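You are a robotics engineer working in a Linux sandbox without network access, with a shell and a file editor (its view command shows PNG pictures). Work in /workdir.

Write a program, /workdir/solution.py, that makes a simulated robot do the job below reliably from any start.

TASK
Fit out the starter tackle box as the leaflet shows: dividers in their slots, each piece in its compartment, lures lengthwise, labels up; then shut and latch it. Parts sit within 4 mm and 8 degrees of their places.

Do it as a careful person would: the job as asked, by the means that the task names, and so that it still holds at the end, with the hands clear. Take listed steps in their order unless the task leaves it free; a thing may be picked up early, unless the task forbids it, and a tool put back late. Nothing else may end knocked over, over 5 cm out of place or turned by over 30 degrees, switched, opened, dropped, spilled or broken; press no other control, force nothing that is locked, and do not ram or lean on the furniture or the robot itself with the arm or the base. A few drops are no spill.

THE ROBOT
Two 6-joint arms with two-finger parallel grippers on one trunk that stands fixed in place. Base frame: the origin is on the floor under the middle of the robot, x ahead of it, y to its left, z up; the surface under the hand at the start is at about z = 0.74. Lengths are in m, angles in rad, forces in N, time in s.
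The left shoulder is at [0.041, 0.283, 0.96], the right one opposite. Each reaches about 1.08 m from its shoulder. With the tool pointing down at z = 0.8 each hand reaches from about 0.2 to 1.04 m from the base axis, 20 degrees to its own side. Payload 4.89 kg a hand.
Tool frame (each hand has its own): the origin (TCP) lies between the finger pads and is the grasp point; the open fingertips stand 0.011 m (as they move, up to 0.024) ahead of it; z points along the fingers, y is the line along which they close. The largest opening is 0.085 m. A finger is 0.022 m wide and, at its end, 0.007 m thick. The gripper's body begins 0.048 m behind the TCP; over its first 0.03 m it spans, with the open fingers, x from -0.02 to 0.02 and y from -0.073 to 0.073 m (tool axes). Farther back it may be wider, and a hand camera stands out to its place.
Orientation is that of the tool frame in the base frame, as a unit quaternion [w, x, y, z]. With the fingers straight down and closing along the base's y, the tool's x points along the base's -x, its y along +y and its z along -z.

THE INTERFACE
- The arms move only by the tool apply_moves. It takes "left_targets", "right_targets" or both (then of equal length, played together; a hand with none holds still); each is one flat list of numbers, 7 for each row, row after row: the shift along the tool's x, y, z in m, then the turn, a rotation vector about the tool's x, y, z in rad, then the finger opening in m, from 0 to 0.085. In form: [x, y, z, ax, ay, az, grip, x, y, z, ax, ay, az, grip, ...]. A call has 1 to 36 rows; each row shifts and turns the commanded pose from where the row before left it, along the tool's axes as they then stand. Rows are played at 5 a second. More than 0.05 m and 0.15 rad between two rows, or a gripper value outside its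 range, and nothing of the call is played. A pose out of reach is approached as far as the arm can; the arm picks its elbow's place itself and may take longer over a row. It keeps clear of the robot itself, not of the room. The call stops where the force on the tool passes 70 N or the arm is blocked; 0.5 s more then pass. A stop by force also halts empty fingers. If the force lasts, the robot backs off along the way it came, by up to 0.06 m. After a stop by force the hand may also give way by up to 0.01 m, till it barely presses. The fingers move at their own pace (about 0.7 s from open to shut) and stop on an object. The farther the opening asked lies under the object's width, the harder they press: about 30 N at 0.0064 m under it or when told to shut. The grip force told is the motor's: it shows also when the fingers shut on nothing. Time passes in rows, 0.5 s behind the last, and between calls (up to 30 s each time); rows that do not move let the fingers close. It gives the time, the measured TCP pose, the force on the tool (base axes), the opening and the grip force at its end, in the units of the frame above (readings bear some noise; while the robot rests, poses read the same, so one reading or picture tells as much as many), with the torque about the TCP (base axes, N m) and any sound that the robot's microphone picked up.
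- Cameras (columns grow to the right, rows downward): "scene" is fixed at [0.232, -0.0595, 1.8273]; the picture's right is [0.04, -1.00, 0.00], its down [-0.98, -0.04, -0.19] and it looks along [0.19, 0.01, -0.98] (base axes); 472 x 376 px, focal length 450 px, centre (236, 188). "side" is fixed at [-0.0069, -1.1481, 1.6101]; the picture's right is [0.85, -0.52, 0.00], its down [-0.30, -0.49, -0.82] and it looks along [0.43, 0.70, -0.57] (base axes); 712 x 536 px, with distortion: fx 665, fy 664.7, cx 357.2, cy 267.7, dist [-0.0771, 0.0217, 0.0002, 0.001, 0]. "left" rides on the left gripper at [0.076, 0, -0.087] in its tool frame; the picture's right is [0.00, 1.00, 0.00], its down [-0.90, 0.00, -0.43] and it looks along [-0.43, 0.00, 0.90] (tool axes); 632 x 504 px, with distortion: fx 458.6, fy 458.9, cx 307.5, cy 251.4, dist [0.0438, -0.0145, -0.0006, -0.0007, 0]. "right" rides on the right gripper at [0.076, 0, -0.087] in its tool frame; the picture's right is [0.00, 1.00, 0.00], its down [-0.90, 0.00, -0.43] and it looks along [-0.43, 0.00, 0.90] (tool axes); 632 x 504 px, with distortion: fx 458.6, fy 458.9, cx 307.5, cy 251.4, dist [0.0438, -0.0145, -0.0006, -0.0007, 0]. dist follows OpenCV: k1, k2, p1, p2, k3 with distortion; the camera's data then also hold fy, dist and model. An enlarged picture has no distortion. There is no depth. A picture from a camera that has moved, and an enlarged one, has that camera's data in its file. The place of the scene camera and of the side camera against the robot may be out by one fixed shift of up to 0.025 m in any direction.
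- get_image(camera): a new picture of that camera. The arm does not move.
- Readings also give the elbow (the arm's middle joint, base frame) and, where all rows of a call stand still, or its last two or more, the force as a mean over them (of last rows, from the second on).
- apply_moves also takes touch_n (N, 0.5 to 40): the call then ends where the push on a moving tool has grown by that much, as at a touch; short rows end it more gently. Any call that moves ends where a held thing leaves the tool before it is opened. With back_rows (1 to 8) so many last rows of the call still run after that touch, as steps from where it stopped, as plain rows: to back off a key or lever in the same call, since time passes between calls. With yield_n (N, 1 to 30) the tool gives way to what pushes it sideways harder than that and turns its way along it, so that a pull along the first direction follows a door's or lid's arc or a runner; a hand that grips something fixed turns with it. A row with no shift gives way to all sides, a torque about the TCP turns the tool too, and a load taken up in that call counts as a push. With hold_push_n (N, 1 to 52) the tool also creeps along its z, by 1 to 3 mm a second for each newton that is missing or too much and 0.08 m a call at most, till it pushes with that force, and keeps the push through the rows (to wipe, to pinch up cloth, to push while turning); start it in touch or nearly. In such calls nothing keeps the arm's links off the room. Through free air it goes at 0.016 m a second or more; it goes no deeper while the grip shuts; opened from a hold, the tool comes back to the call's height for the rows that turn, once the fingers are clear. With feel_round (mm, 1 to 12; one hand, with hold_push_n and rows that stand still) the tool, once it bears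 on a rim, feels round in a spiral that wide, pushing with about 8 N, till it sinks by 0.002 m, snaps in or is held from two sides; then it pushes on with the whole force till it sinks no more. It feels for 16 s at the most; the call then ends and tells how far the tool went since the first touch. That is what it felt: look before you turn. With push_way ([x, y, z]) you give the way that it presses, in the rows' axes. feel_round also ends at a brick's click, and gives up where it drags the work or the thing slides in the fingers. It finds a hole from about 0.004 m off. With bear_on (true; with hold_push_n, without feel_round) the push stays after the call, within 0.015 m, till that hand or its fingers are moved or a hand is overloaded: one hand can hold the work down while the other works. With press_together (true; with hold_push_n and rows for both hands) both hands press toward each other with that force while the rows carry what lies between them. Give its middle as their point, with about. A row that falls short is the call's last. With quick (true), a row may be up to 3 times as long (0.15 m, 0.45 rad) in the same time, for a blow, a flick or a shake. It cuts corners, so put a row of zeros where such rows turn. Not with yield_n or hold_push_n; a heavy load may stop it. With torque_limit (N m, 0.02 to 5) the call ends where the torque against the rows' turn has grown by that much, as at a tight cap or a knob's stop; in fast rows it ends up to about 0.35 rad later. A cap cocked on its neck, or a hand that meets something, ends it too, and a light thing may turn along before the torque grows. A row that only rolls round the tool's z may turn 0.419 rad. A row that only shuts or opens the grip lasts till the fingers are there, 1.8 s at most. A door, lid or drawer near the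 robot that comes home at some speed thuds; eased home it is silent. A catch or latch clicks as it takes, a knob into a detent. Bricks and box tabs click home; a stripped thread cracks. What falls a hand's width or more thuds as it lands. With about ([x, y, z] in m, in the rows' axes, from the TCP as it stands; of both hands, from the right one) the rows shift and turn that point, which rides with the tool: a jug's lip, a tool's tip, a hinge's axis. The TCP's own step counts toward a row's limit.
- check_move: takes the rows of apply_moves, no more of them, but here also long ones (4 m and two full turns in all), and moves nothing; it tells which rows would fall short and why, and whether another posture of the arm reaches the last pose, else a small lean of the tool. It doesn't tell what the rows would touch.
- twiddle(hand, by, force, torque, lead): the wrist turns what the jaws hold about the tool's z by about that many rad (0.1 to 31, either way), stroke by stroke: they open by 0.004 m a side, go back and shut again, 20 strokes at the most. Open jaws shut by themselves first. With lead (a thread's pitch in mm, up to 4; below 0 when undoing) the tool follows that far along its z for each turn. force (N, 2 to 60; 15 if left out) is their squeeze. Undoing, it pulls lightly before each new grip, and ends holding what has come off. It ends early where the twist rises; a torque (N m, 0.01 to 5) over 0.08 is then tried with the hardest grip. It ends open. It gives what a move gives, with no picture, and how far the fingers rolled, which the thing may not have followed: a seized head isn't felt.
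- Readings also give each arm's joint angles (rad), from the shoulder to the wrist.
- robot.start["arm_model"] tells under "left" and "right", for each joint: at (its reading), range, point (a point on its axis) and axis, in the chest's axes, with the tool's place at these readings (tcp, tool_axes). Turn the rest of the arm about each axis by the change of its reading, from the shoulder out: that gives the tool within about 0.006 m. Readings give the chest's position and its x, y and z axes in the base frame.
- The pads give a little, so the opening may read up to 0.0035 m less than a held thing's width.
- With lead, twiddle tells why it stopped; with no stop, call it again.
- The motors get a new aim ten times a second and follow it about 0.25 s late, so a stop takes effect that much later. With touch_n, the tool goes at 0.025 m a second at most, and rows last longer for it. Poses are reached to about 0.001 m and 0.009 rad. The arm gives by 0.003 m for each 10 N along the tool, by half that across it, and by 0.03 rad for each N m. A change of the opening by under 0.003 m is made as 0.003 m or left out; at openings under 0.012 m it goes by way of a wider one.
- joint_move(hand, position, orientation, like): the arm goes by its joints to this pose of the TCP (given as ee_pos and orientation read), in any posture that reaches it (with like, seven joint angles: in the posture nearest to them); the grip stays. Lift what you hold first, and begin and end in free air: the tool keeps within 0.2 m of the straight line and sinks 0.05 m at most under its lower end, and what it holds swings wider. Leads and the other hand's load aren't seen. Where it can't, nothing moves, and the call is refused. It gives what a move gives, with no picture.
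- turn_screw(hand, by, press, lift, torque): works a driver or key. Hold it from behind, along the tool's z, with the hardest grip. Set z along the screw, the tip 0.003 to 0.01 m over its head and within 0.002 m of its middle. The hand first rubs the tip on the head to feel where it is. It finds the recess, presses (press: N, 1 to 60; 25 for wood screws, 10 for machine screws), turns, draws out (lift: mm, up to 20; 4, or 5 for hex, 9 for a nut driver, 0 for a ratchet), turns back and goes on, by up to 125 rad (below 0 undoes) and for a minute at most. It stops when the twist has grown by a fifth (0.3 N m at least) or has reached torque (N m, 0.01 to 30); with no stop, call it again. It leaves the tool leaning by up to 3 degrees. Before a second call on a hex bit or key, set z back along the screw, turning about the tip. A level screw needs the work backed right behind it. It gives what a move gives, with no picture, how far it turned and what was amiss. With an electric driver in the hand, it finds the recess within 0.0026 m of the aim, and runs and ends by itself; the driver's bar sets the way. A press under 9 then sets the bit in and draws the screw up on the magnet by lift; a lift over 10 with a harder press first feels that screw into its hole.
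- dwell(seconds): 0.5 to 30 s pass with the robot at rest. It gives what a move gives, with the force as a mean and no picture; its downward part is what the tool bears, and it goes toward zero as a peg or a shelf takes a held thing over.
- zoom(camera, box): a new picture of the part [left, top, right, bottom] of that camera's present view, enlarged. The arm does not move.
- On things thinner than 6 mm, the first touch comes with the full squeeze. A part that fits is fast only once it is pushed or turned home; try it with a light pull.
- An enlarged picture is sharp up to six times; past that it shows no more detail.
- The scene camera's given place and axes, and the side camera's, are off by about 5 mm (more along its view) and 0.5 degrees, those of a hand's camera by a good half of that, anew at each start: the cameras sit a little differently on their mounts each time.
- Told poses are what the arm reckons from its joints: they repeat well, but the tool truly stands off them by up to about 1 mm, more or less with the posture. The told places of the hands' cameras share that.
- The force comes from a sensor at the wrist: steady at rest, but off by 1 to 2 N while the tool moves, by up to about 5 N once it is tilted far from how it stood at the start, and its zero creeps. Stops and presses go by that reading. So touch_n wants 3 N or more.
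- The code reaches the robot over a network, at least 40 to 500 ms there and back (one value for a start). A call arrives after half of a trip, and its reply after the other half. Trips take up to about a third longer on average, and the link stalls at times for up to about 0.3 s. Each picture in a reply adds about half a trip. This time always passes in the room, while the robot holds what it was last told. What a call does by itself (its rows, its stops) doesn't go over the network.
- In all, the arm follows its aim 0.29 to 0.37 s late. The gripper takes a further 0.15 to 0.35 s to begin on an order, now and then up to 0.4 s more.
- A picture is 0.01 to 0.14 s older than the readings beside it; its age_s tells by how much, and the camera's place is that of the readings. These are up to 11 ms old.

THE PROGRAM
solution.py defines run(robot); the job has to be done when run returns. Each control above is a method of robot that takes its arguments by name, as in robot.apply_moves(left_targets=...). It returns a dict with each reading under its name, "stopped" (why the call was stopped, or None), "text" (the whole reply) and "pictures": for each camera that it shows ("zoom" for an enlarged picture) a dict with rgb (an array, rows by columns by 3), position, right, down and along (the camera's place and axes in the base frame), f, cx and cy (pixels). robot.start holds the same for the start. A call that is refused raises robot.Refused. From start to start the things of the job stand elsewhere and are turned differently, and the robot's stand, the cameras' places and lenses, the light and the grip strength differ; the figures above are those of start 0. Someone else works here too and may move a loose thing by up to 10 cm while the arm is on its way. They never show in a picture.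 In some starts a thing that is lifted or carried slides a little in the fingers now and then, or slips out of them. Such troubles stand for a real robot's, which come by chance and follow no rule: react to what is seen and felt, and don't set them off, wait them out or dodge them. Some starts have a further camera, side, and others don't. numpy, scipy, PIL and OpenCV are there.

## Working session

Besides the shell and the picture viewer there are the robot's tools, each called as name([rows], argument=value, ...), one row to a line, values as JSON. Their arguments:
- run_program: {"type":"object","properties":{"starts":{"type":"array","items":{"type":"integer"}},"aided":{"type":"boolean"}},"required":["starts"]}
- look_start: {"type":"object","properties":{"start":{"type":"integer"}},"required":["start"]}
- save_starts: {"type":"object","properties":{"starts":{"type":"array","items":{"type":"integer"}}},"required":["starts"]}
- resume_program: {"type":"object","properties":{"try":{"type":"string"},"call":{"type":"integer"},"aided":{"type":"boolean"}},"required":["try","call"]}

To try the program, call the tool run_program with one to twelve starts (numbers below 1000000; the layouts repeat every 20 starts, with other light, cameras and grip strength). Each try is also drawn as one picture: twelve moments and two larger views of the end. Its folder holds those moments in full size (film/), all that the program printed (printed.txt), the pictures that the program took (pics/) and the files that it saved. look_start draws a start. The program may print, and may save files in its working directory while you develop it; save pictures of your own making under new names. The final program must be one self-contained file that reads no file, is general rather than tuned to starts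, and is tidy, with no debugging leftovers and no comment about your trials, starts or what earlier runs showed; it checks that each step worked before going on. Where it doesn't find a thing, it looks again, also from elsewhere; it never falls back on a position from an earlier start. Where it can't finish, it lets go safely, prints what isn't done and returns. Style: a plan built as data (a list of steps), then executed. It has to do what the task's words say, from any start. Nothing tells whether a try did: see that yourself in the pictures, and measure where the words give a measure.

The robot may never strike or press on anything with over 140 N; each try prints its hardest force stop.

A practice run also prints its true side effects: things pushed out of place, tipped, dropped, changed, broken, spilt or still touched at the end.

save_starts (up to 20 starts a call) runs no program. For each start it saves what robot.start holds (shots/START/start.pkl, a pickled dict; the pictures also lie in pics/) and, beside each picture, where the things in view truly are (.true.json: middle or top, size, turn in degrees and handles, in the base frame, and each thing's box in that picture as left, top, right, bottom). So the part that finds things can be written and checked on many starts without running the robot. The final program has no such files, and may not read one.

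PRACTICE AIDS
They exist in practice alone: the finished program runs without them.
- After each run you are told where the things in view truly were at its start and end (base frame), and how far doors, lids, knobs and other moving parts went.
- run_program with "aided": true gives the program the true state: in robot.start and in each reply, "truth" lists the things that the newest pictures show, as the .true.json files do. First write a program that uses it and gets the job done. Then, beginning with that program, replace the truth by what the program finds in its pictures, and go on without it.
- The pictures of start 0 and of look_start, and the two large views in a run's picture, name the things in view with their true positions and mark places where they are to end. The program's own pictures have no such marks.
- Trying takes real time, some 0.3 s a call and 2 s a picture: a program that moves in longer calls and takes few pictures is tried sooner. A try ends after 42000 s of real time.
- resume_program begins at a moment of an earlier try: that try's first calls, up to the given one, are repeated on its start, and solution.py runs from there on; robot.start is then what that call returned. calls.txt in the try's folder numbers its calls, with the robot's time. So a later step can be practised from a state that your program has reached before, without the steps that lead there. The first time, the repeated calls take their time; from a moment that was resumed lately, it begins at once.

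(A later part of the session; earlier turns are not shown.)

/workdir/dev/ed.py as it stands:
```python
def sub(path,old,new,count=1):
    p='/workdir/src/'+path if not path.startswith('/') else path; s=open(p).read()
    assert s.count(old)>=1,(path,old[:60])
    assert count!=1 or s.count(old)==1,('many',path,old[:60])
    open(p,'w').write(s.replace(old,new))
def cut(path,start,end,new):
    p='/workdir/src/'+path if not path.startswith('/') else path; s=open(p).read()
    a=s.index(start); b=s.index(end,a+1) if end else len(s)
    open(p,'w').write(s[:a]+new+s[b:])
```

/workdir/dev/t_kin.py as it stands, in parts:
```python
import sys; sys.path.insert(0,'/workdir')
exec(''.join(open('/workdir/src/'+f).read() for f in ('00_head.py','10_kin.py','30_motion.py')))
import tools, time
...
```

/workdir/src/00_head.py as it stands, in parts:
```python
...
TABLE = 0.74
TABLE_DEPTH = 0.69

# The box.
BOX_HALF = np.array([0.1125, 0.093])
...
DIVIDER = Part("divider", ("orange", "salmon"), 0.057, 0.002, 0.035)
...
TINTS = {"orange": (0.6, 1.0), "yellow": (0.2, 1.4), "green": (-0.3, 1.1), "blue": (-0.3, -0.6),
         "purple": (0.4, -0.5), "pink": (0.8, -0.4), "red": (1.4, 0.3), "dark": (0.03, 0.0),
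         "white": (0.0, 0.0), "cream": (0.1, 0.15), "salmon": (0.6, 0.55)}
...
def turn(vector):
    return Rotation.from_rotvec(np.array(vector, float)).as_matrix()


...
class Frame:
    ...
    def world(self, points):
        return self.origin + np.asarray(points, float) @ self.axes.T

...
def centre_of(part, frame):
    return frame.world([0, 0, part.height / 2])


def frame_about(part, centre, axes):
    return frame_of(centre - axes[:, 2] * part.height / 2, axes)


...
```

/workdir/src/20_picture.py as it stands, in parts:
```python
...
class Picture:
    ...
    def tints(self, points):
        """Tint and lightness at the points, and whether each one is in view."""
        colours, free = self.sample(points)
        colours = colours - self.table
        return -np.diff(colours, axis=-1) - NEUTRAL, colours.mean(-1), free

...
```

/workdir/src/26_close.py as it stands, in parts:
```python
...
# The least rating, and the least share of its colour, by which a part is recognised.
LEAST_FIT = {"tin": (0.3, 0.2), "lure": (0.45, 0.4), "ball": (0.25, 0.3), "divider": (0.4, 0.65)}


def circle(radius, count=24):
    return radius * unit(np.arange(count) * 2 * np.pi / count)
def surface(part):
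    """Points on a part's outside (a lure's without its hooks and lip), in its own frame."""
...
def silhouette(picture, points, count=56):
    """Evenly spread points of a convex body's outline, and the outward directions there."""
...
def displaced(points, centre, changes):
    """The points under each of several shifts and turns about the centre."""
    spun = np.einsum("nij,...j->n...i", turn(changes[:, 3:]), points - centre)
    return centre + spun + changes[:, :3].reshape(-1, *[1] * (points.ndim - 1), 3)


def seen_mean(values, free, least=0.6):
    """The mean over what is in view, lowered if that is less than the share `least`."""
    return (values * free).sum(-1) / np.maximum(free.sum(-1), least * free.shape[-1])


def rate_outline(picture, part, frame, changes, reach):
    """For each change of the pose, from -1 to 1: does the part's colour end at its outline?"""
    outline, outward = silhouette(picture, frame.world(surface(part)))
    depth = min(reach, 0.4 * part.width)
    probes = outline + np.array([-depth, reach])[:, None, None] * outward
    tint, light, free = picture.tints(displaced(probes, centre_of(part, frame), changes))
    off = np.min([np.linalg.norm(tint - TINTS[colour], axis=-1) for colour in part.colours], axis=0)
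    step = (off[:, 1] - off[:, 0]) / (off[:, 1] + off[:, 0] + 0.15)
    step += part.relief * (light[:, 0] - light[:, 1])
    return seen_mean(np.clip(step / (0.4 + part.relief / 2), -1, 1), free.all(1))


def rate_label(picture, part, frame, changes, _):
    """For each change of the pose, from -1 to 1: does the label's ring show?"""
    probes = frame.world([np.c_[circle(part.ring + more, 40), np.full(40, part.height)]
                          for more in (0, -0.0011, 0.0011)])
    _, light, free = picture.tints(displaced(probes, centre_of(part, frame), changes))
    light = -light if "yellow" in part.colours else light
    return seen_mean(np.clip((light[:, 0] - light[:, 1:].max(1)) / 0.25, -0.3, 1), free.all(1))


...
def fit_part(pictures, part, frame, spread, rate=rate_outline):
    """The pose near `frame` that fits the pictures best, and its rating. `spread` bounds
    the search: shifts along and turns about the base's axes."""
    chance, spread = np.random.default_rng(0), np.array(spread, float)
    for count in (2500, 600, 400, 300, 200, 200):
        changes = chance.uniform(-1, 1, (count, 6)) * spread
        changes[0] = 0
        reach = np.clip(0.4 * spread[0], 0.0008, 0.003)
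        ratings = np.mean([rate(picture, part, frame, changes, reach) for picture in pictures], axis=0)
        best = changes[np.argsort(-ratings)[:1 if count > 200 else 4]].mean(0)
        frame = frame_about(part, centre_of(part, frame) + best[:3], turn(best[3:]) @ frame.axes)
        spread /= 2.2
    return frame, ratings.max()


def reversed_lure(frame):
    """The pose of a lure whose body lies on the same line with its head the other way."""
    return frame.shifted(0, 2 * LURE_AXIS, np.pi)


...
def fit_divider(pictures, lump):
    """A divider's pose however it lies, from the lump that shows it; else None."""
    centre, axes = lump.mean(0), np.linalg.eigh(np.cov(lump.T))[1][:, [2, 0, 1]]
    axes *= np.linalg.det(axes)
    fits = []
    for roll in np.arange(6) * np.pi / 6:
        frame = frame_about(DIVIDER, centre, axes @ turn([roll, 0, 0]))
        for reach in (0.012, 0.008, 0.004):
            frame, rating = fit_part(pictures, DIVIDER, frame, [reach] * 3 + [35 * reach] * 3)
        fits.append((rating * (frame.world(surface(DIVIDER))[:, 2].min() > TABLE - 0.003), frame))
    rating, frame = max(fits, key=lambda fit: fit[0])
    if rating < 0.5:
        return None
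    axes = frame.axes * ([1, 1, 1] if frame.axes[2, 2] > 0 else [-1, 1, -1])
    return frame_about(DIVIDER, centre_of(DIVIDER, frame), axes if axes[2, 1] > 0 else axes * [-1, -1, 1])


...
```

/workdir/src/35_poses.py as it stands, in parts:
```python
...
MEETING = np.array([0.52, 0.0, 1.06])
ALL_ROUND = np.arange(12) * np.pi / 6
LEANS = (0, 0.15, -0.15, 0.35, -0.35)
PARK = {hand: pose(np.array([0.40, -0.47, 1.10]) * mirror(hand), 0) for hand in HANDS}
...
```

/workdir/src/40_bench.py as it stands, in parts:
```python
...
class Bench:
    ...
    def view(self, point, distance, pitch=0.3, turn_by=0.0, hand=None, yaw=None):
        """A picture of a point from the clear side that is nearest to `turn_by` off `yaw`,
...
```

```bash
cd /workdir; cat dev/t_close.py | head -30; python3 - <<'EOF'
exec(open('/workdir/dev/ed.py').read())
cut('26_close.py','def rate_outline','def rate_label','''def colour_step(picture, part, inner, outer):
    """How clearly the part's colour ends between pairs of points (1 is clear), and
    whether both are in view."""
    tint, light, free = picture.tints(np.stack([inner, outer]))
    off = np.min([np.linalg.norm(tint - TINTS[colour], axis=-1) for colour in part.colours], axis=0)
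    step = (off[1] - off[0]) / (off[1] + off[0] + 0.15) + part.relief * (light[0] - light[1])
    return step / (0.4 + part.relief / 2), free.all(0)


def rate_outline(picture, part, frame, changes, reach):
    """For each change of the pose, from -1 to 1: does the part's colour end at its outline?"""
    outline, outward = silhouette(picture, frame.world(surface(part)))
    inner, outer = (displaced(outline + out * outward, centre_of(part, frame), changes)
                    for out in (-min(reach, 0.4 * part.width), reach))
    step, free = colour_step(picture, part, inner, outer)
    return seen_mean(np.clip(step, -1, 1), free)


''')
sub('26_close.py','''        frame = frame_about(part, centre_of(part, frame) + best[:3], turn(best[3:]) @ frame.axes)
        spread /= 2.2
    return frame, ratings.max()
''','''        frame = changed(part, frame, best)
        spread /= 2.2
    return frame, ratings.max()


def polish(pictures, part, frame, spread):
    """Brings a part's outline onto the nearest edges of its colour, by least squares."""
    spread = np.array(spread, float)
    for reach in (0.003, 0.002, 0.0012, 0.0012):
        offsets, slopes, wanted = np.linspace(-reach, reach, 31), [], []
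        for picture in pictures:
            outline, outward = silhouette(picture, frame.world(surface(part)), 100)
            probes = outline + offsets[:, None, None] * outward
            step, free = colour_step(picture, part, probes - 0.0006 * outward, probes + 0.0006 * outward)
            peak = np.maximum(step - 0.6 * step.max(0), 0) + 1e-9
            weight = np.clip(2 * step.max(0) - 0.5, 0, 1) * free.all(0) / 4e-4
            slopes.append(np.c_[outward, np.cross(outline - centre_of(part, frame), outward)] * weight[:, None])
            wanted.append(offsets @ peak / peak.sum(0) * weight)
        slopes, wanted = np.concatenate(slopes) * spread, np.concatenate(wanted)
        fit = least_squares(lambda share: np.r_[slopes @ share - wanted, share], np.zeros(6), loss="cauchy")
        frame = changed(part, frame, fit.x * spread)
    return frame
''')
sub('26_close.py','''def seen_mean(''','''def changed(part, frame, change):
    return frame_about(part, centre_of(part, frame) + change[:3], turn(change[3:]) @ frame.axes)


def seen_mean(''')
cut('26_close.py','''    for roll in np.arange(6)''','''    rating, frame = max(fits''','''    for roll in ALL_ROUND[:6]:
        frame = frame_about(DIVIDER, centre, axes @ turn([roll, 0, 0]))
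        frame, _ = fit_part(pictures, DIVIDER, frame, LOOSE * 2)
        frame = polish(pictures, DIVIDER, polish(pictures, DIVIDER, frame, LOOSE), LOOSE)
        fits.append((rating_of(pictures, DIVIDER, frame), frame))
''')
sub('26_close.py','''def reversed_lure(''','''def rating_of(pictures, part, frame):
    return np.mean([rate_outline(picture, part, frame, np.zeros((1, 6)), 0.001) for picture in pictures])


def reversed_lure(''')
sub('26_close.py','''"divider": (0.4, 0.65)}
''','''"divider": (0.4, 0.65)}
# A search in all six ways that a pose can be off.
LOOSE = np.array([0.006] * 3 + [0.2] * 3)
''')
sub('35_poses.py','ALL_ROUND = np.arange(12) * np.pi / 6\n','')
sub('00_head.py','TABLE_DEPTH = 0.69\n','TABLE_DEPTH = 0.69\nALL_ROUND = np.arange(12) * np.pi / 6\n')
EOF
python3 dev/t_div.py
```

```text
exec(open('/workdir/dev/common.py').read())
import collections
np.set_printoptions(precision=1)
D=pickle.load(open('/workdir/dev/close.pkl','rb')); C=collections.defaultdict(list); rng=np.random.default_rng(1); cnt=collections.Counter()
def tf(t,n,inbox):
    f=tframe(t); return Frame(*f.xy,f.yaw+np.pi/2*('div' in n),FLOOR if inbox else RACK_FLOOR*('div' in n))
t0=time.time()
for e in D:
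    n=e['part']
    if e['name']=='survey_pictures' or n not in PARTS: continue
    if len(sys.argv)>1 and sys.argv[1] not in n+PARTS[n].kind: continue
    T=named(e['truth']); t=T[n]; part=PARTS[n]; k=cnt[e['start'],n,e['name']]; cnt[e['start'],n,e['name']]+=1
    if t['tilt']>3 or ('div' in n and (k>2 or n[-1] in '246')): continue
    p=mkpic(e); f=tf(t,n,e['name']=='check'); R=.012
    if not p.sample(f.origin[None])[1][0] and e['name']=='locate' and np.linalg.norm(f.xy-e['tool'][:2])>.05: continue
    g=f.shifted(*rng.uniform(-.008,.008,2),rng.uniform(-.1,.1))
    if part.kind=='lure' and rng.random()<.5: g=reversed_lure(g)
    r,sc=fit_upright([p],part,g,R); d=(r.origin-f.origin)@spin(f.yaw if part.kind in('lure','divider') else e['tool'][5])*1e3
    neg=fit_upright([p],part,Frame(*(f.xy+.05*unit(e['tool'][5])*(1.3 if 'div' in n else 1)),f.yaw+(.7 if part.kind=='lure' else 0),f.level),R)
    C[n[:7],e['name'],min(k,2) if 'div' in n else ''].append([d[0],d[1],np.degrees(wrap(r.yaw-f.yaw)) if part.kind in('lure','divider') else 0,sc*10,colour_share(p,part,r)*10,neg[1]*10,colour_share(p,part,neg[0])*10])
for k in sorted(C):
    a=np.array(C[k]); print('%-26s'%(k,),len(a),'mean',a[:,:3].mean(0),'sd',a[:,:3].std(0),'max',abs(a[:,:3]).max(0),'score min',a[:,3:5].min(0),'neg max',a[:,5:].max(0))
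print(time.time()-t0)
143 92 divider 1 3464 err [ 0.1  -0.15 -0.12] h 4 true 2 r 0.87 5s
143 148 divider 2 3664 err [ 0.19 -0.67  0.06] h 4 true 2 r 0.56 5s
143 272 divider 3 1365 err [ 0.62  0.42 -0.47] h 36 true 35 r 0.62 5s
143 339 divider 4 2488 err [-0.37 -0.13 -1.69] h 20 true 22 r 0.69 5s
143 370 divider 4 4752 err [-0.1  -0.35 -1.68] h 21 true 22 r 0.79 5s
143 399 divider 4 4843 err [-0.35 -0.18 -1.49] h 21 true 22 r 0.70 5s
143 511 divider 5 4209 err [-1.05  0.46  0.75] h 24 true 21 r 0.74 5s
143 542 divider 5 4814 err [-0.14 -0.41 -0.79] h 22 true 21 r 0.77 5s
143 567 divider 5 4794 err [-0.17 -0.52 -1.17] h 21 true 21 r 0.73 5s
143 592 divider 5 4623 err [-0.84  0.34  0.8 ] h 24 true 21 r 0.73 5s
143 737 divider 6 4154 err [ 0.37  0.5  -0.99] h 20 true 19 r 0.75 5s
143 770 divider 6 4765 err [ 0.28 -0.87 -1.45] h 19 true 19 r 0.72 5s
143 835 divider 6 4701 err [ 0.39  0.04 -0.93] h 19 true 19 r 0.75 5s
157 78 divider 1 4054 err [-0.89  0.35  0.71] h 4 true 2 r 0.76 5s
157 108 divider 1 4226 err [-0.5   0.18  0.21] h 3 true 2 r 0.78 5s
157 145 divider 1 1890 MISS [0.53 0.07 0.75]
157 177 divider 1 4255 err [-0.27 -0.4   3.2 ] h 31 true 29 r 0.73 5s
157 201 divider 1 6289 err [-0.04 -0.33  2.91] h 30 true 29 r 0.64 5s
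157 224 divider 1 3454 MISS [0.55 0.06 0.75]
157 285 divider 1 4106 MISS [0.56 0.06 0.74]
157 560 divider 2 4157 err [-0.65  0.06  0.28] h 4 true 2 r 0.68 5s
157 589 divider 2 2549 err [-0.75 -0.22  0.7 ] h 5 true 2 r 0.57 5s
157 647 divider 2 4340 err [-0.85 -0.29  0.43] h 4 true 2 r 0.70 5s
157 738 divider 3 3815 err [-0.71 -2.19 -6.34] h 18 true 2 r 0.57 5s
```

```bash
cd /workdir && wc -l src/*.py dev/*.py && cat src/00_head.py src/10_kin.py src/20_picture.py
```

```text
   201 src/00_head.py
   139 src/10_kin.py
   137 src/20_picture.py
   117 src/22_box.py
   101 src/24_survey.py
   234 src/26_close.py
   149 src/30_motion.py
   148 src/35_poses.py
   310 src/40_bench.py
   120 src/42_lid.py
   220 src/44_job.py
   204 src/46_job.py
    55 src/50_plan.py
    85 dev/a1.py
    88 dev/a2.py
    24 dev/c1.py
    10 dev/c2.py
    56 dev/common.py
     8 dev/d1.py
    20 dev/e1.py
     9 dev/ed.py
    13 dev/ev.py
    11 dev/head.py
    36 dev/l1.py
     5 dev/l2.py
    32 dev/l3.py
    28 dev/m1.py
     6 dev/mk_close.py
    23 dev/p1.py
    33 dev/p2.py
    50 dev/p3.py
    29 dev/p4.py
    22 dev/t1.py
    22 dev/t_box.py
    16 dev/t_cal.py
    23 dev/t_close.py
    28 dev/t_col.py
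    22 dev/t_dim.py
    28 dev/t_div.py
    25 dev/t_fork.py
    23 dev/t_inbox.py
    15 dev/t_kin.py
    10 dev/t_lid.py
    18 dev/t_plan.py
    23 dev/t_put.py
    22 dev/t_rack.py
    22 dev/t_survey.py
     9 dev/v1.py
     5 dev/x.py
    42 dev/xlib.py
  3076 total
"""Fit out the starter tackle box as its leaflet shows, then shut and latch it.

The job is the list PLAN at the end of the file. Everything is found with the
hand cameras, which are calibrated on the box before the work begins.

A tool pose is six numbers: x, y, z, lean about the base's x and y, and yaw.
Box axes: u to the right, v from the latch to the hinge, z up from the table.
"""
from collections import namedtuple
from itertools import cycle, product

import cv2
import numpy as np
from scipy import ndimage
from scipy.optimize import least_squares
from scipy.spatial.transform import Rotation

HANDS = ("left", "right")
TABLE = 0.74
TABLE_DEPTH = 0.69
ALL_ROUND = np.arange(12) * np.pi / 6

# The box.
BOX_HALF = np.array([0.1125, 0.093])
RIM, FLOOR, WALL = 0.040, 0.004, 0.003
CHANNELS = {"front": -0.061, "middle": 0.0, "back": 0.061}
SLOTS = {1: -0.05475, 2: -0.01825, 3: 0.01825, 4: 0.05475}
HINGE = np.array([0.094, 0.042])
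TAB_LENGTH, TAB_U = 0.199, 0.070
LID_OPEN = np.radians(136)
LATCH_HINGE = np.array([-0.096, 0.014])

# The leaflet on its stand, and the coloured marks on it (colour, depth behind
# the foot edge, offset to the left of its middle, height).
LEAFLET_WIDTH, LEAFLET_HEIGHT, LEAFLET_LEAN = 0.42, 0.305, np.radians(30)
LEAFLET_MARKS = (("blue", 0.113, 0.157, 0.201), ("pink", 0.077, 0.158, 0.137),
                 ("purple", 0.040, 0.139, 0.075), ("red", 0.077, 0.080, 0.138),
                 ("green", 0.077, -0.015, 0.137), ("yellow", 0.040, -0.041, 0.075))

# The rack of dividers, and a wooden bar that is only in the way.
RACK_HALF, RACK_PITCH, RACK_TOP, RACK_FLOOR = np.array([0.102, 0.035]), 0.034, 0.016, 0.005
BAR_HALF = np.array([0.060, 0.0175])

# The parts. A lure's width includes its hooks, and `hold` is how far toward its head the
# fingers take it so that they miss the ribs of unused slots. A tin's label bears a `ring`.
# `relief` is how much it counts that the part is lighter than what lies round it.
Part = namedtuple("Part", "kind colours length width height hold ring relief", defaults=[0.0] * 3)
PIECES = {
    "leader spool": Part("tin", ("blue",), 0.044, 0.044, 0.018, ring=0.0154),
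    "bead jar": Part("tin", ("pink",), 0.042, 0.042, 0.029, ring=0.0144),
    "hook tin": Part("tin", ("yellow",), 0.042, 0.042, 0.020, ring=0.0162),
    "green crankbait": Part("lure", ("green",), 0.073, 0.0275, 0.016, hold=0.0055),
    "purple crankbait": Part("lure", ("purple",), 0.073, 0.0275, 0.016, hold=-0.0055),
    "split shot tin": Part("tin", ("dark",), 0.042, 0.042, 0.020, ring=0.0162),
    "popper": Part("lure", ("white",), 0.092, 0.0256, 0.019),
    "bobber": Part("ball", ("red", "white"), 0.030, 0.030, 0.030),
    "sinker": Part("ball", ("dark",), 0.025, 0.025, 0.025),
}
DIVIDER = Part("divider", ("orange", "salmon"), 0.057, 0.002, 0.035)
LID = Part("lid", ("white",), *2 * BOX_HALF, 0.004)
DIVIDERS = [f"divider {number}" for number in range(1, 7)]
PARTS = {**PIECES, **dict.fromkeys(DIVIDERS, DIVIDER)}

# A lure's body, by the lure's length: places along it and half widths there, in mm.
LURE_BODIES = {0.073: ((-36.5, -33, -23, -10, 3, 18, 25.5, 28.5), (1.2, 2.7, 5, 8, 10.5, 9.5, 5.5, 2.5)),
               0.092: ((-46, -41, -20, 8, 27, 44, 46), (1.3, 2.9, 6.3, 9.7, 9.3, 8, 7))}
LURE_AXIS = 0.0035

# Ranges of hue (degrees), saturation and lightness, with the table's colour as the standard.
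COLOURS = {
    "wood": ((45, 80), (0.22, 0.52), (-0.9, 0.6)),
    "rack": ((30, 67), (0.47, 9), (-9, -0.15)),
    "orange": ((32, 68), (0.75, 9), (-9, 9)),
    "salmon": ((25, 52), (0.60, 0.9), (-0.45, 9)),
    "olive": ((82, 135), (0.15, 0.70), (-9, -0.45)),
    "yellow": ((74, 91), (0.70, 9), (-9, 9)),
    "green": ((91, 145), (0.70, 9), (-1.2, 9)),
    "blue": ((205, 265), (0.18, 9), (-9, 9)),
    "purple": ((280, 322), (0.22, 9), (-9, 9)),
    "pink": ((323, 348), (0.25, 9), (-9, 9)),
    "red": ((352, 385), (0.60, 9), (-9, 9)),
    "dark": ((-999, 999), (-1, 0.19), (-9, -0.20)),
    "white": ((-999, 999), (-1, 0.19), (-0.15, 9)),
    "cream": ((-999, 999), (-1, 0.45), (-0.7, 9)),
}
# Typical tints: log red over green, and log green over blue.
TINTS = {"orange": (0.6, 1.0), "yellow": (0.2, 1.4), "green": (-0.3, 1.1), "blue": (-0.3, -0.6),
         "purple": (0.4, -0.5), "pink": (0.8, -0.4), "red": (1.4, 0.3), "dark": (0.03, 0.0),
         "white": (0.0, 0.0), "cream": (0.1, 0.15), "salmon": (0.6, 0.55)}
NEUTRAL = np.array([-0.15, -0.30])


class Trouble(Exception):
    """A step did not work out as planned."""


# ---------------------------------------------------------------- geometry

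def wrap(angle):
    return (angle + np.pi) % (2 * np.pi) - np.pi


def unit(angle):
    return np.stack([np.cos(angle), np.sin(angle)], -1)


def turn(vector):
    return Rotation.from_rotvec(np.array(vector, float)).as_matrix()


def spin(yaw):
    return turn([0, 0, yaw])


class Frame:
    """A place and a heading on the table, or on something `level` above it. Pitch and
    roll are for things that have fallen over."""

    def __init__(self, x, y, yaw, level=0.0, pitch=0.0, roll=0.0):
        self.xy, self.yaw, self.level = np.array([x, y], float), float(yaw), level
        self.origin = np.array([x, y, TABLE + level])
        self.axes = Rotation.from_euler("ZYX", [yaw, pitch, roll]).as_matrix()

    def world(self, points):
        return self.origin + np.asarray(points, float) @ self.axes.T

    def local(self, points):
        return (np.asarray(points, float) - self.origin) @ self.axes

    def shifted(self, du, dv, dyaw=0.0, up=0.0):
        return Frame(*self.world([du, dv, 0])[:2], self.yaw + dyaw, self.level + up)

    def carried(self, start, end):
        """This frame, moved as the frame `start` is moved to `end`."""
        return frame_of(end.world(start.local(self.origin)), end.axes @ start.axes.T @ self.axes)

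    def covers(self, points, half):
        return (abs(self.local(points)[..., :2]) < half).all(-1)

    @property
    def upright(self):
        return self.axes[2, 2] > 0.9


def frame_of(origin, axes):
    yaw, pitch, roll = Rotation.from_matrix(axes).as_euler("ZYX")
    return Frame(*origin[:2], yaw, origin[2] - TABLE, pitch, roll)


def centre_of(part, frame):
    return frame.world([0, 0, part.height / 2])


def frame_about(part, centre, axes):
    return frame_of(centre - axes[:, 2] * part.height / 2, axes)


def pose(point, yaw, lean=(0.0, 0.0)):
    """Tool pose; the wrist leans toward the level vector `lean`, by its length in rad."""
    return np.array([*point, -lean[1], lean[0], yaw], float)


def tool_axes(poses):
    poses = np.asarray(poses, float)
    zero = np.zeros(poses.shape[:-1])
    lean = turn(np.stack([poses[..., 3], poses[..., 4], zero], -1))
    return lean @ turn(np.stack([zero, zero, poses[..., 5]], -1)) * [-1, 1, -1]


def pose_of(point, axes):
    up = -axes[:, 2]
    tilt = np.arctan2(np.hypot(up[0], up[1]), up[2])
    lean = tilt * unit(np.arctan2(up[1], up[0]))
    level = turn([lean[1], -lean[0], 0]) @ axes
    return pose(point, np.arctan2(-level[1, 0], -level[0, 0]), lean)


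def moved(tool, shift):
    return tool + np.r_[shift, 0, 0, 0]


def backed(tool, distance):
    """The pose drawn back along its fingers."""
    return moved(tool, -distance * tool_axes(tool)[:, 2])


def finger_tip(opening):
    """How far the fingertips stand ahead of the TCP."""
    return 0.0237 - 0.0127 * (opening / 0.085) ** 2.8


def between(waypoints, step=0.048, swing=0.145):
    """Poses along straight lines through the waypoints, the first one left out."""
    poses = []
    for a, b in zip(waypoints, waypoints[1:]):
        size = max(np.linalg.norm((b - a)[:3]) / step, np.linalg.norm((b - a)[3:]) / swing)
        count = int(np.ceil(size - 1e-6))
        poses += [a + (b - a) * k / count for k in range(1, count + 1)]
    return np.array(poses or [waypoints[-1]])


# ---------------------------------------------------------------- reach and clearance

Block = namedtuple("Block", "name centre axes half")

BASE = np.array([0.06, -0.42, 0.96])
UPPER_ARM, FOREARM, WRIST_SIDE, WRIST_AHEAD, TOOL_LENGTH = 0.425, 0.392, 0.134, 0.100, 0.242
CAMERA_AT = np.array([0.076, 0.0, -0.087])
CAMERA_PITCH = np.arctan2(0.43, 0.90)
ROLL_LIMIT = 2.95


def mirror(hand):
    return np.array([1.0, 1.0 if hand == "right" else -1.0, 1.0])


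def arm_shape(hand, poses):
    """For tool poses: the room left to the arm's limits (rad), the wrist's roll,
    and balls (x, y, z, radius) that cover the links."""
    flip = mirror(hand)
    axes = tool_axes(poses) * flip[:, None]
    x, z = axes[..., 0], axes[..., 2]
    wrist = poses[:, :3] * flip - TOOL_LENGTH * z - BASE
    span = np.maximum(np.hypot(wrist[:, 0], wrist[:, 1]), WRIST_SIDE)
    pan = np.arctan2(wrist[:, 1], wrist[:, 0]) - np.arcsin(WRIST_SIDE / span)
    out = np.c_[unit(pan), np.zeros(len(pan))]
    side = np.cross([0, 0, 1], out)
    ahead = np.cross(z, side)
    square = np.linalg.norm(ahead, axis=1)
    ahead /= square[:, None] + 1e-9
    knuckle = wrist - WRIST_AHEAD * ahead
    far, high = (knuckle * out).sum(1), knuckle[:, 2]
    bend = np.arccos(np.clip((far ** 2 + high ** 2 - UPPER_ARM ** 2 - FOREARM ** 2)
                             / (2 * UPPER_ARM * FOREARM), -1, 1))
    lift = np.arctan2(far, high) - np.arctan2(FOREARM * np.sin(bend),
                                              UPPER_ARM + FOREARM * np.cos(bend))
    elbow = UPPER_ARM * (np.sin(lift)[:, None] * out + np.cos(lift)[:, None] * [0, 0, 1])
    roll = np.arctan2((np.cross(-ahead, x) * z).sum(1), (-ahead * x).sum(1))
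    room = np.min([bend - 0.30, 2.75 - bend, ROLL_LIMIT - abs(roll), square - 0.35,
                   (span - 0.22) * 5], axis=0)
    links = [(0.138 * side, elbow + 0.138 * side, 0.070, 7),
             (elbow, knuckle - 0.127 * side, 0.058, 9),
             (knuckle - 0.127 * side, knuckle + 0.010 * side, 0.053, 4),
             (knuckle - 0.010 * ahead, wrist, 0.053, 4)]
    balls = [np.c_[(BASE + a + (b - a) * t) * flip, np.full(len(a), radius)]
             for a, b, radius, count in links for t in np.linspace(0, 1, count)]
    return room, roll, np.stack(balls, 1)


def hand_shape(opening):
    """Balls (x, y, z, radius) in the tool frame that cover the gripper and its camera."""
    half, tip = opening / 2, finger_tip(opening)
    balls = [(0, 0, -0.085, 0.038), (0.079, 0, -0.097, 0.030), (0.052, 0, -0.115, 0.022),
             (-0.044, 0, -0.096, 0.030)]
    balls += [(0, 0, z, 0.043) for z in (-0.125, -0.160, -0.195)]
    balls += [(0, 0, z, 0.052) for z in (-0.230, -0.265)]
    for s in (-1, 1):
        knuckle = np.array([0, s * (half + 0.019), tip - 0.052, 0.013])
        crank = np.array([0, s * 0.056, -0.064 - 0.28 * opening, 0.016])
        balls += [knuckle + (crank - knuckle) * t for t in (0, 0.35, 0.7, 1)]
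        balls += [(x, s * (half + 0.004), tip - z, 0.0045)
                  for x in (-0.007, 0.007) for z in (0.0045, 0.013, 0.021, 0.031)]
        balls += [(0, s * (half + 0.007), tip - z, 0.007) for z in (0.011, 0.021, 0.031)]
    return np.array(balls)


def placed(balls, poses):
    centres = poses[:, None, :3] + np.einsum("nij,kj->nki", tool_axes(poses), balls[:, :3])
    return np.dstack([centres, np.broadcast_to(balls[:, 3], centres.shape[:2])])


def gap_to_block(balls, block):
    over = abs((balls[..., :3] - block.centre) @ block.axes) - block.half
    distance = np.linalg.norm(np.maximum(over, 0), axis=-1) + np.minimum(over.max(-1), 0)
    return (distance - balls[..., 3]).min(-1)


def gap_between(balls, others):
    distance = np.linalg.norm(balls[..., None, :3] - others[..., None, :, :3], axis=-1)
    return (distance - balls[..., None, 3] - others[..., None, :, 3]).min((-1, -2))


def unwound(hand, tool):
    """The same pose with its yaw counted so that the wrist need not pass its stop."""
    flip = mirror(hand)[1]
    roll = arm_shape(hand, tool[None])[1][0]
    heading = flip * (np.arctan2(flip * tool[1] - BASE[1], tool[0] - BASE[0]) - 0.25 - roll)
    return np.r_[tool[:5], heading + wrap(tool[5] - heading)]


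def looking_at(point, distance, yaw, pitch=0.0):
    """The pose that aims the hand's camera at a point, `pitch` off the vertical."""
    tool = pose([0, 0, 0], yaw, (CAMERA_PITCH - pitch) * unit(yaw))
    axes = tool_axes(tool)
    along = axes @ [-np.sin(CAMERA_PITCH), 0, np.cos(CAMERA_PITCH)]
    return moved(tool, np.asarray(point) - distance * along - axes @ CAMERA_AT)


def upright_block(name, frame, low, high):
    low, high = np.array(low), np.array(high)
    return Block(name, frame.world((low + high) / 2), frame.axes, (high - low) / 2)


def lid_point(angle, u, along, above=0.0):
    """Box coordinates of a point `along` from the hinge and `above` the lid's middle plane."""
    c, s = np.cos(angle), np.sin(angle)
    return np.array([u, HINGE[0] - along * c + above * s, HINGE[1] + along * s + above * c])


def box_blocks(box, lid_angle):
    return [upright_block("box", box, [*-BOX_HALF - 0.002, 0], [*BOX_HALF + 0.002, RIM]),
            upright_block("latch", box, [-0.030, -0.129, 0], [0.030, -0.09, 0.032]),
            Block("lid", box.world(lid_point(lid_angle, 0, TAB_LENGTH / 2 + 0.008)),
                  box.axes @ turn([-lid_angle, 0, 0]), np.array([0.113, TAB_LENGTH / 2 - 0.008, 0.004]))]


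def wall_blocks(box):
    """The box's walls one by one, for fingers that reach inside."""
    half_u, half_v = BOX_HALF - WALL / 2
    walls = [([-half_u, v], [half_u, v]) for v in (-half_v, -0.0305, 0.0305, half_v)]
    walls += [([u, -half_v], [u, half_v]) for u in (-half_u, half_u)]
    return [upright_block("wall", box, [*np.array(a) - WALL / 2, 0], [*np.array(b) + WALL / 2, RIM])
            for a, b in walls]


def leaflet_blocks(leaflet):
    """The sloping sheet, and the stand behind it in steps."""
    half, slope = LEAFLET_WIDTH / 2, turn([0, LEAFLET_LEAN, 0])
    sheet = Block("leaflet", leaflet.world(slope @ [0.004, 0, LEAFLET_HEIGHT / 2]), leaflet.axes @ slope,
                  np.array([0.006, half, LEAFLET_HEIGHT / 2]))
    return [sheet] + [upright_block("leaflet", leaflet, [z * np.tan(LEAFLET_LEAN), -half, 0], [0.17, half, z])
                      for z in (0.04, 0.10, 0.18, 0.26)]


def room_blocks(near_edge):
    room, far_edge = Frame(0, 0, 0), near_edge + TABLE_DEPTH
    return [upright_block("table", room, [near_edge, -2, -0.5], [2, 2, 0]),
            upright_block("shelf", room, [far_edge, -2, -0.5], [3, 2, 2])]


# ---------------------------------------------------------------- pictures

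class Picture:
    """A hand camera's picture. `fix` corrects the camera's told place: a shift and a
    turn in its own axes. The hand itself and what it holds are masked out; `hides`
    may be set to a function that tells which other points are out of sight."""

    def __init__(self, data, tool, opening, fix, load, table):
        self.tool, self.hides = tool, None
        self.told = np.array(data["position"]), np.c_[data["right"], data["down"], data["along"]]
        self.lens = np.array(data.get("dist", np.zeros(5)), float)
        self.focal = np.array([data["f"], data.get("fy", data["f"])])
        self.middle = np.array([data["cx"], data["cy"]])
        self.logs = np.log(cv2.GaussianBlur(data["rgb"].astype(np.float32), (0, 0), 0.7) + 6)
        self.correct(np.zeros(6))
        self.free = np.ones(self.logs.shape[:2], np.float32)
        self.hide(np.r_[finger_outline(opening), load])
        self.correct(fix)
        self.table = table_colour(self.logs[::4, ::4][self.free[::4, ::4] > 0], table)

    def correct(self, fix):
        self.position = self.told[0] + self.told[1] @ fix[:3]
        self.axes = self.told[1] @ turn(fix[3:])

    def hide(self, balls):
        for ball in placed(balls, self.tool[None])[0]:
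            depth = (ball[:3] - self.position) @ self.axes[:, 2]
            if depth > 0.03:
                u, v = self.project(ball[:3])
                radius = 1.15 * self.focal[0] * ball[3] / depth
                cv2.circle(self.free, (int(u), int(v)), int(radius) + 2, 0, -1)

    def cover(self, block, margin):
        """Masks out what a block hides."""
        lattice = np.array(list(product(np.linspace(-1, 1, 9), repeat=3)))
        points = block.centre + (lattice * (block.half + margin)) @ block.axes.T
        points = points[(points - self.position) @ self.axes[:, 2] > 0.02]
        if len(points):
            hull = cv2.convexHull(np.round(self.project(points)).astype(np.int32))
            cv2.fillConvexPoly(self.free, hull, 0)

    def project(self, points):
        seen = (np.asarray(points) - self.position) @ self.axes
        x, y = np.moveaxis(seen[..., :2] / np.maximum(seen[..., 2:], 1e-3), -1, 0)
        k1, k2, p1, p2, k3 = self.lens
        r = np.minimum(x * x + y * y, 1.5)
        gain = 1 + r * (k1 + r * (k2 + r * k3))
        bent = np.stack([x * gain + 2 * p1 * x * y + p2 * (r + 2 * x * x),
                         y * gain + 2 * p2 * x * y + p1 * (r + 2 * y * y)], -1)
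        return self.middle + self.focal * bent

    def rays(self, pixels):
        matrix = np.array([[self.focal[0], 0, self.middle[0]], [0, self.focal[1], self.middle[1]],
                           [0, 0, 1]])
        flat = cv2.undistortPoints(np.array(pixels, float).reshape(-1, 1, 2), matrix, self.lens)
        return np.c_[flat[:, 0], np.ones(len(flat))] @ self.axes.T

    def slide(self, points, z):
        """Where the lines of sight through the points cross the level z."""
        sight = np.asarray(points) - self.position
        return self.position + sight * ((z - self.position[2]) / sight[..., 2])[..., None]

    def sample(self, points):
        """Log colours at the points, and whether each one is in view."""
        pixels = self.project(points).astype(np.float32)
        shape = pixels.shape[:-1]
        pixels = np.resize(pixels, (-(-pixels.size // 1024), 512, 2))
        colours = cv2.remap(self.logs, pixels, None, cv2.INTER_LINEAR, borderMode=cv2.BORDER_REPLICATE)
        free = cv2.remap(self.free, pixels, None, cv2.INTER_LINEAR)
        count = int(np.prod(shape))
        free = free.ravel()[:count].reshape(shape) > 0.99
        return (colours.reshape(-1, 3)[:count].reshape(*shape, 3),
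                free & ~self.hides(self, points) if self.hides else free)

    def tints(self, points):
        """Tint and lightness at the points, and whether each one is in view."""
        colours, free = self.sample(points)
        colours = colours - self.table
        return -np.diff(colours, axis=-1) - NEUTRAL, colours.mean(-1), free

    def tones(self, points):
        """Hue, saturation and lightness at the points, and whether each one is in view."""
        tint, light, free = self.tints(points)
        a, b = np.moveaxis(tint, -1, 0)
        return (np.degrees(np.arctan2(b, a)), np.hypot(a, b), light), free


def table_colour(logs, usual=None):
    """The log colour of the wood among the pixels; `usual` is how it looked before."""
    tint, light = -np.diff(logs, axis=1), logs.mean(1)
    warm, yellow = tint.T
    if usual is None:
        wood = (warm + yellow > 0.4) & (warm > 0.1) & (warm < 0.5) & (yellow < 0.8)
    else:
        wood = np.linalg.norm(tint + np.diff(usual), axis=1) < 0.09
    wood &= light > np.percentile(light, 95) - 0.7
    if wood.mean() < 0.08:
        return np.median(logs, 0) if usual is None else usual
    return np.median(logs[wood], 0)


def likeness(tones, *colours):
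    """From 0 to 1, how well the tones fit one of the named colours."""
    best = 0.0
    for ranges in (COLOURS[colour] for colour in colours):
        middle = np.mean(ranges[0])
        values = ((tones[0] - middle + 180) % 360 - 180 + middle, *tones[1:])
        fit = 1.0
        for value, (low, high), soft in zip(values, ranges, (8, 0.08, 0.2)):
            fit = fit * np.clip(0.5 + np.minimum(value - low, high - value) / soft, 0, 1)
        best = np.maximum(best, fit)
    return best.astype(np.float32)


def finger_outline(opening):
    """Balls that hide the fingers from the hand's own camera."""
    half, tip = opening / 2, finger_tip(opening)
    balls = [(x, s * (half + 0.004), tip - z, 0.0065) for s in (-1, 1)
             for x in (-0.008, 0, 0.008) for z in np.arange(0.003, 0.04, 0.005)]
    balls += [(0.004, s * (half + y), tip - z, 0.011) for s in (-1, 1)
              for y, z in ((0.007, 0.028), (0.010, 0.040), (0.022, 0.044), (0.028, 0.054))]
    return np.array(balls)


def grid(half_u, half_v, step, z):
    """Points of a level raster; the first index runs along u, the second along v."""
    u, v = (np.arange(-round(half / step), round(half / step) + 1) * step
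            for half in (half_u, half_v))
    return np.stack(np.broadcast_arrays(u[:, None], v[None], z), -1)


def peak_offset(values, index):
    """Where between the samples a peak lies."""
    a, b, c = values[index - 1:index + 2]
    return 0.5 * (a - c) / min(a - 2 * b + c, -1e-9)
```

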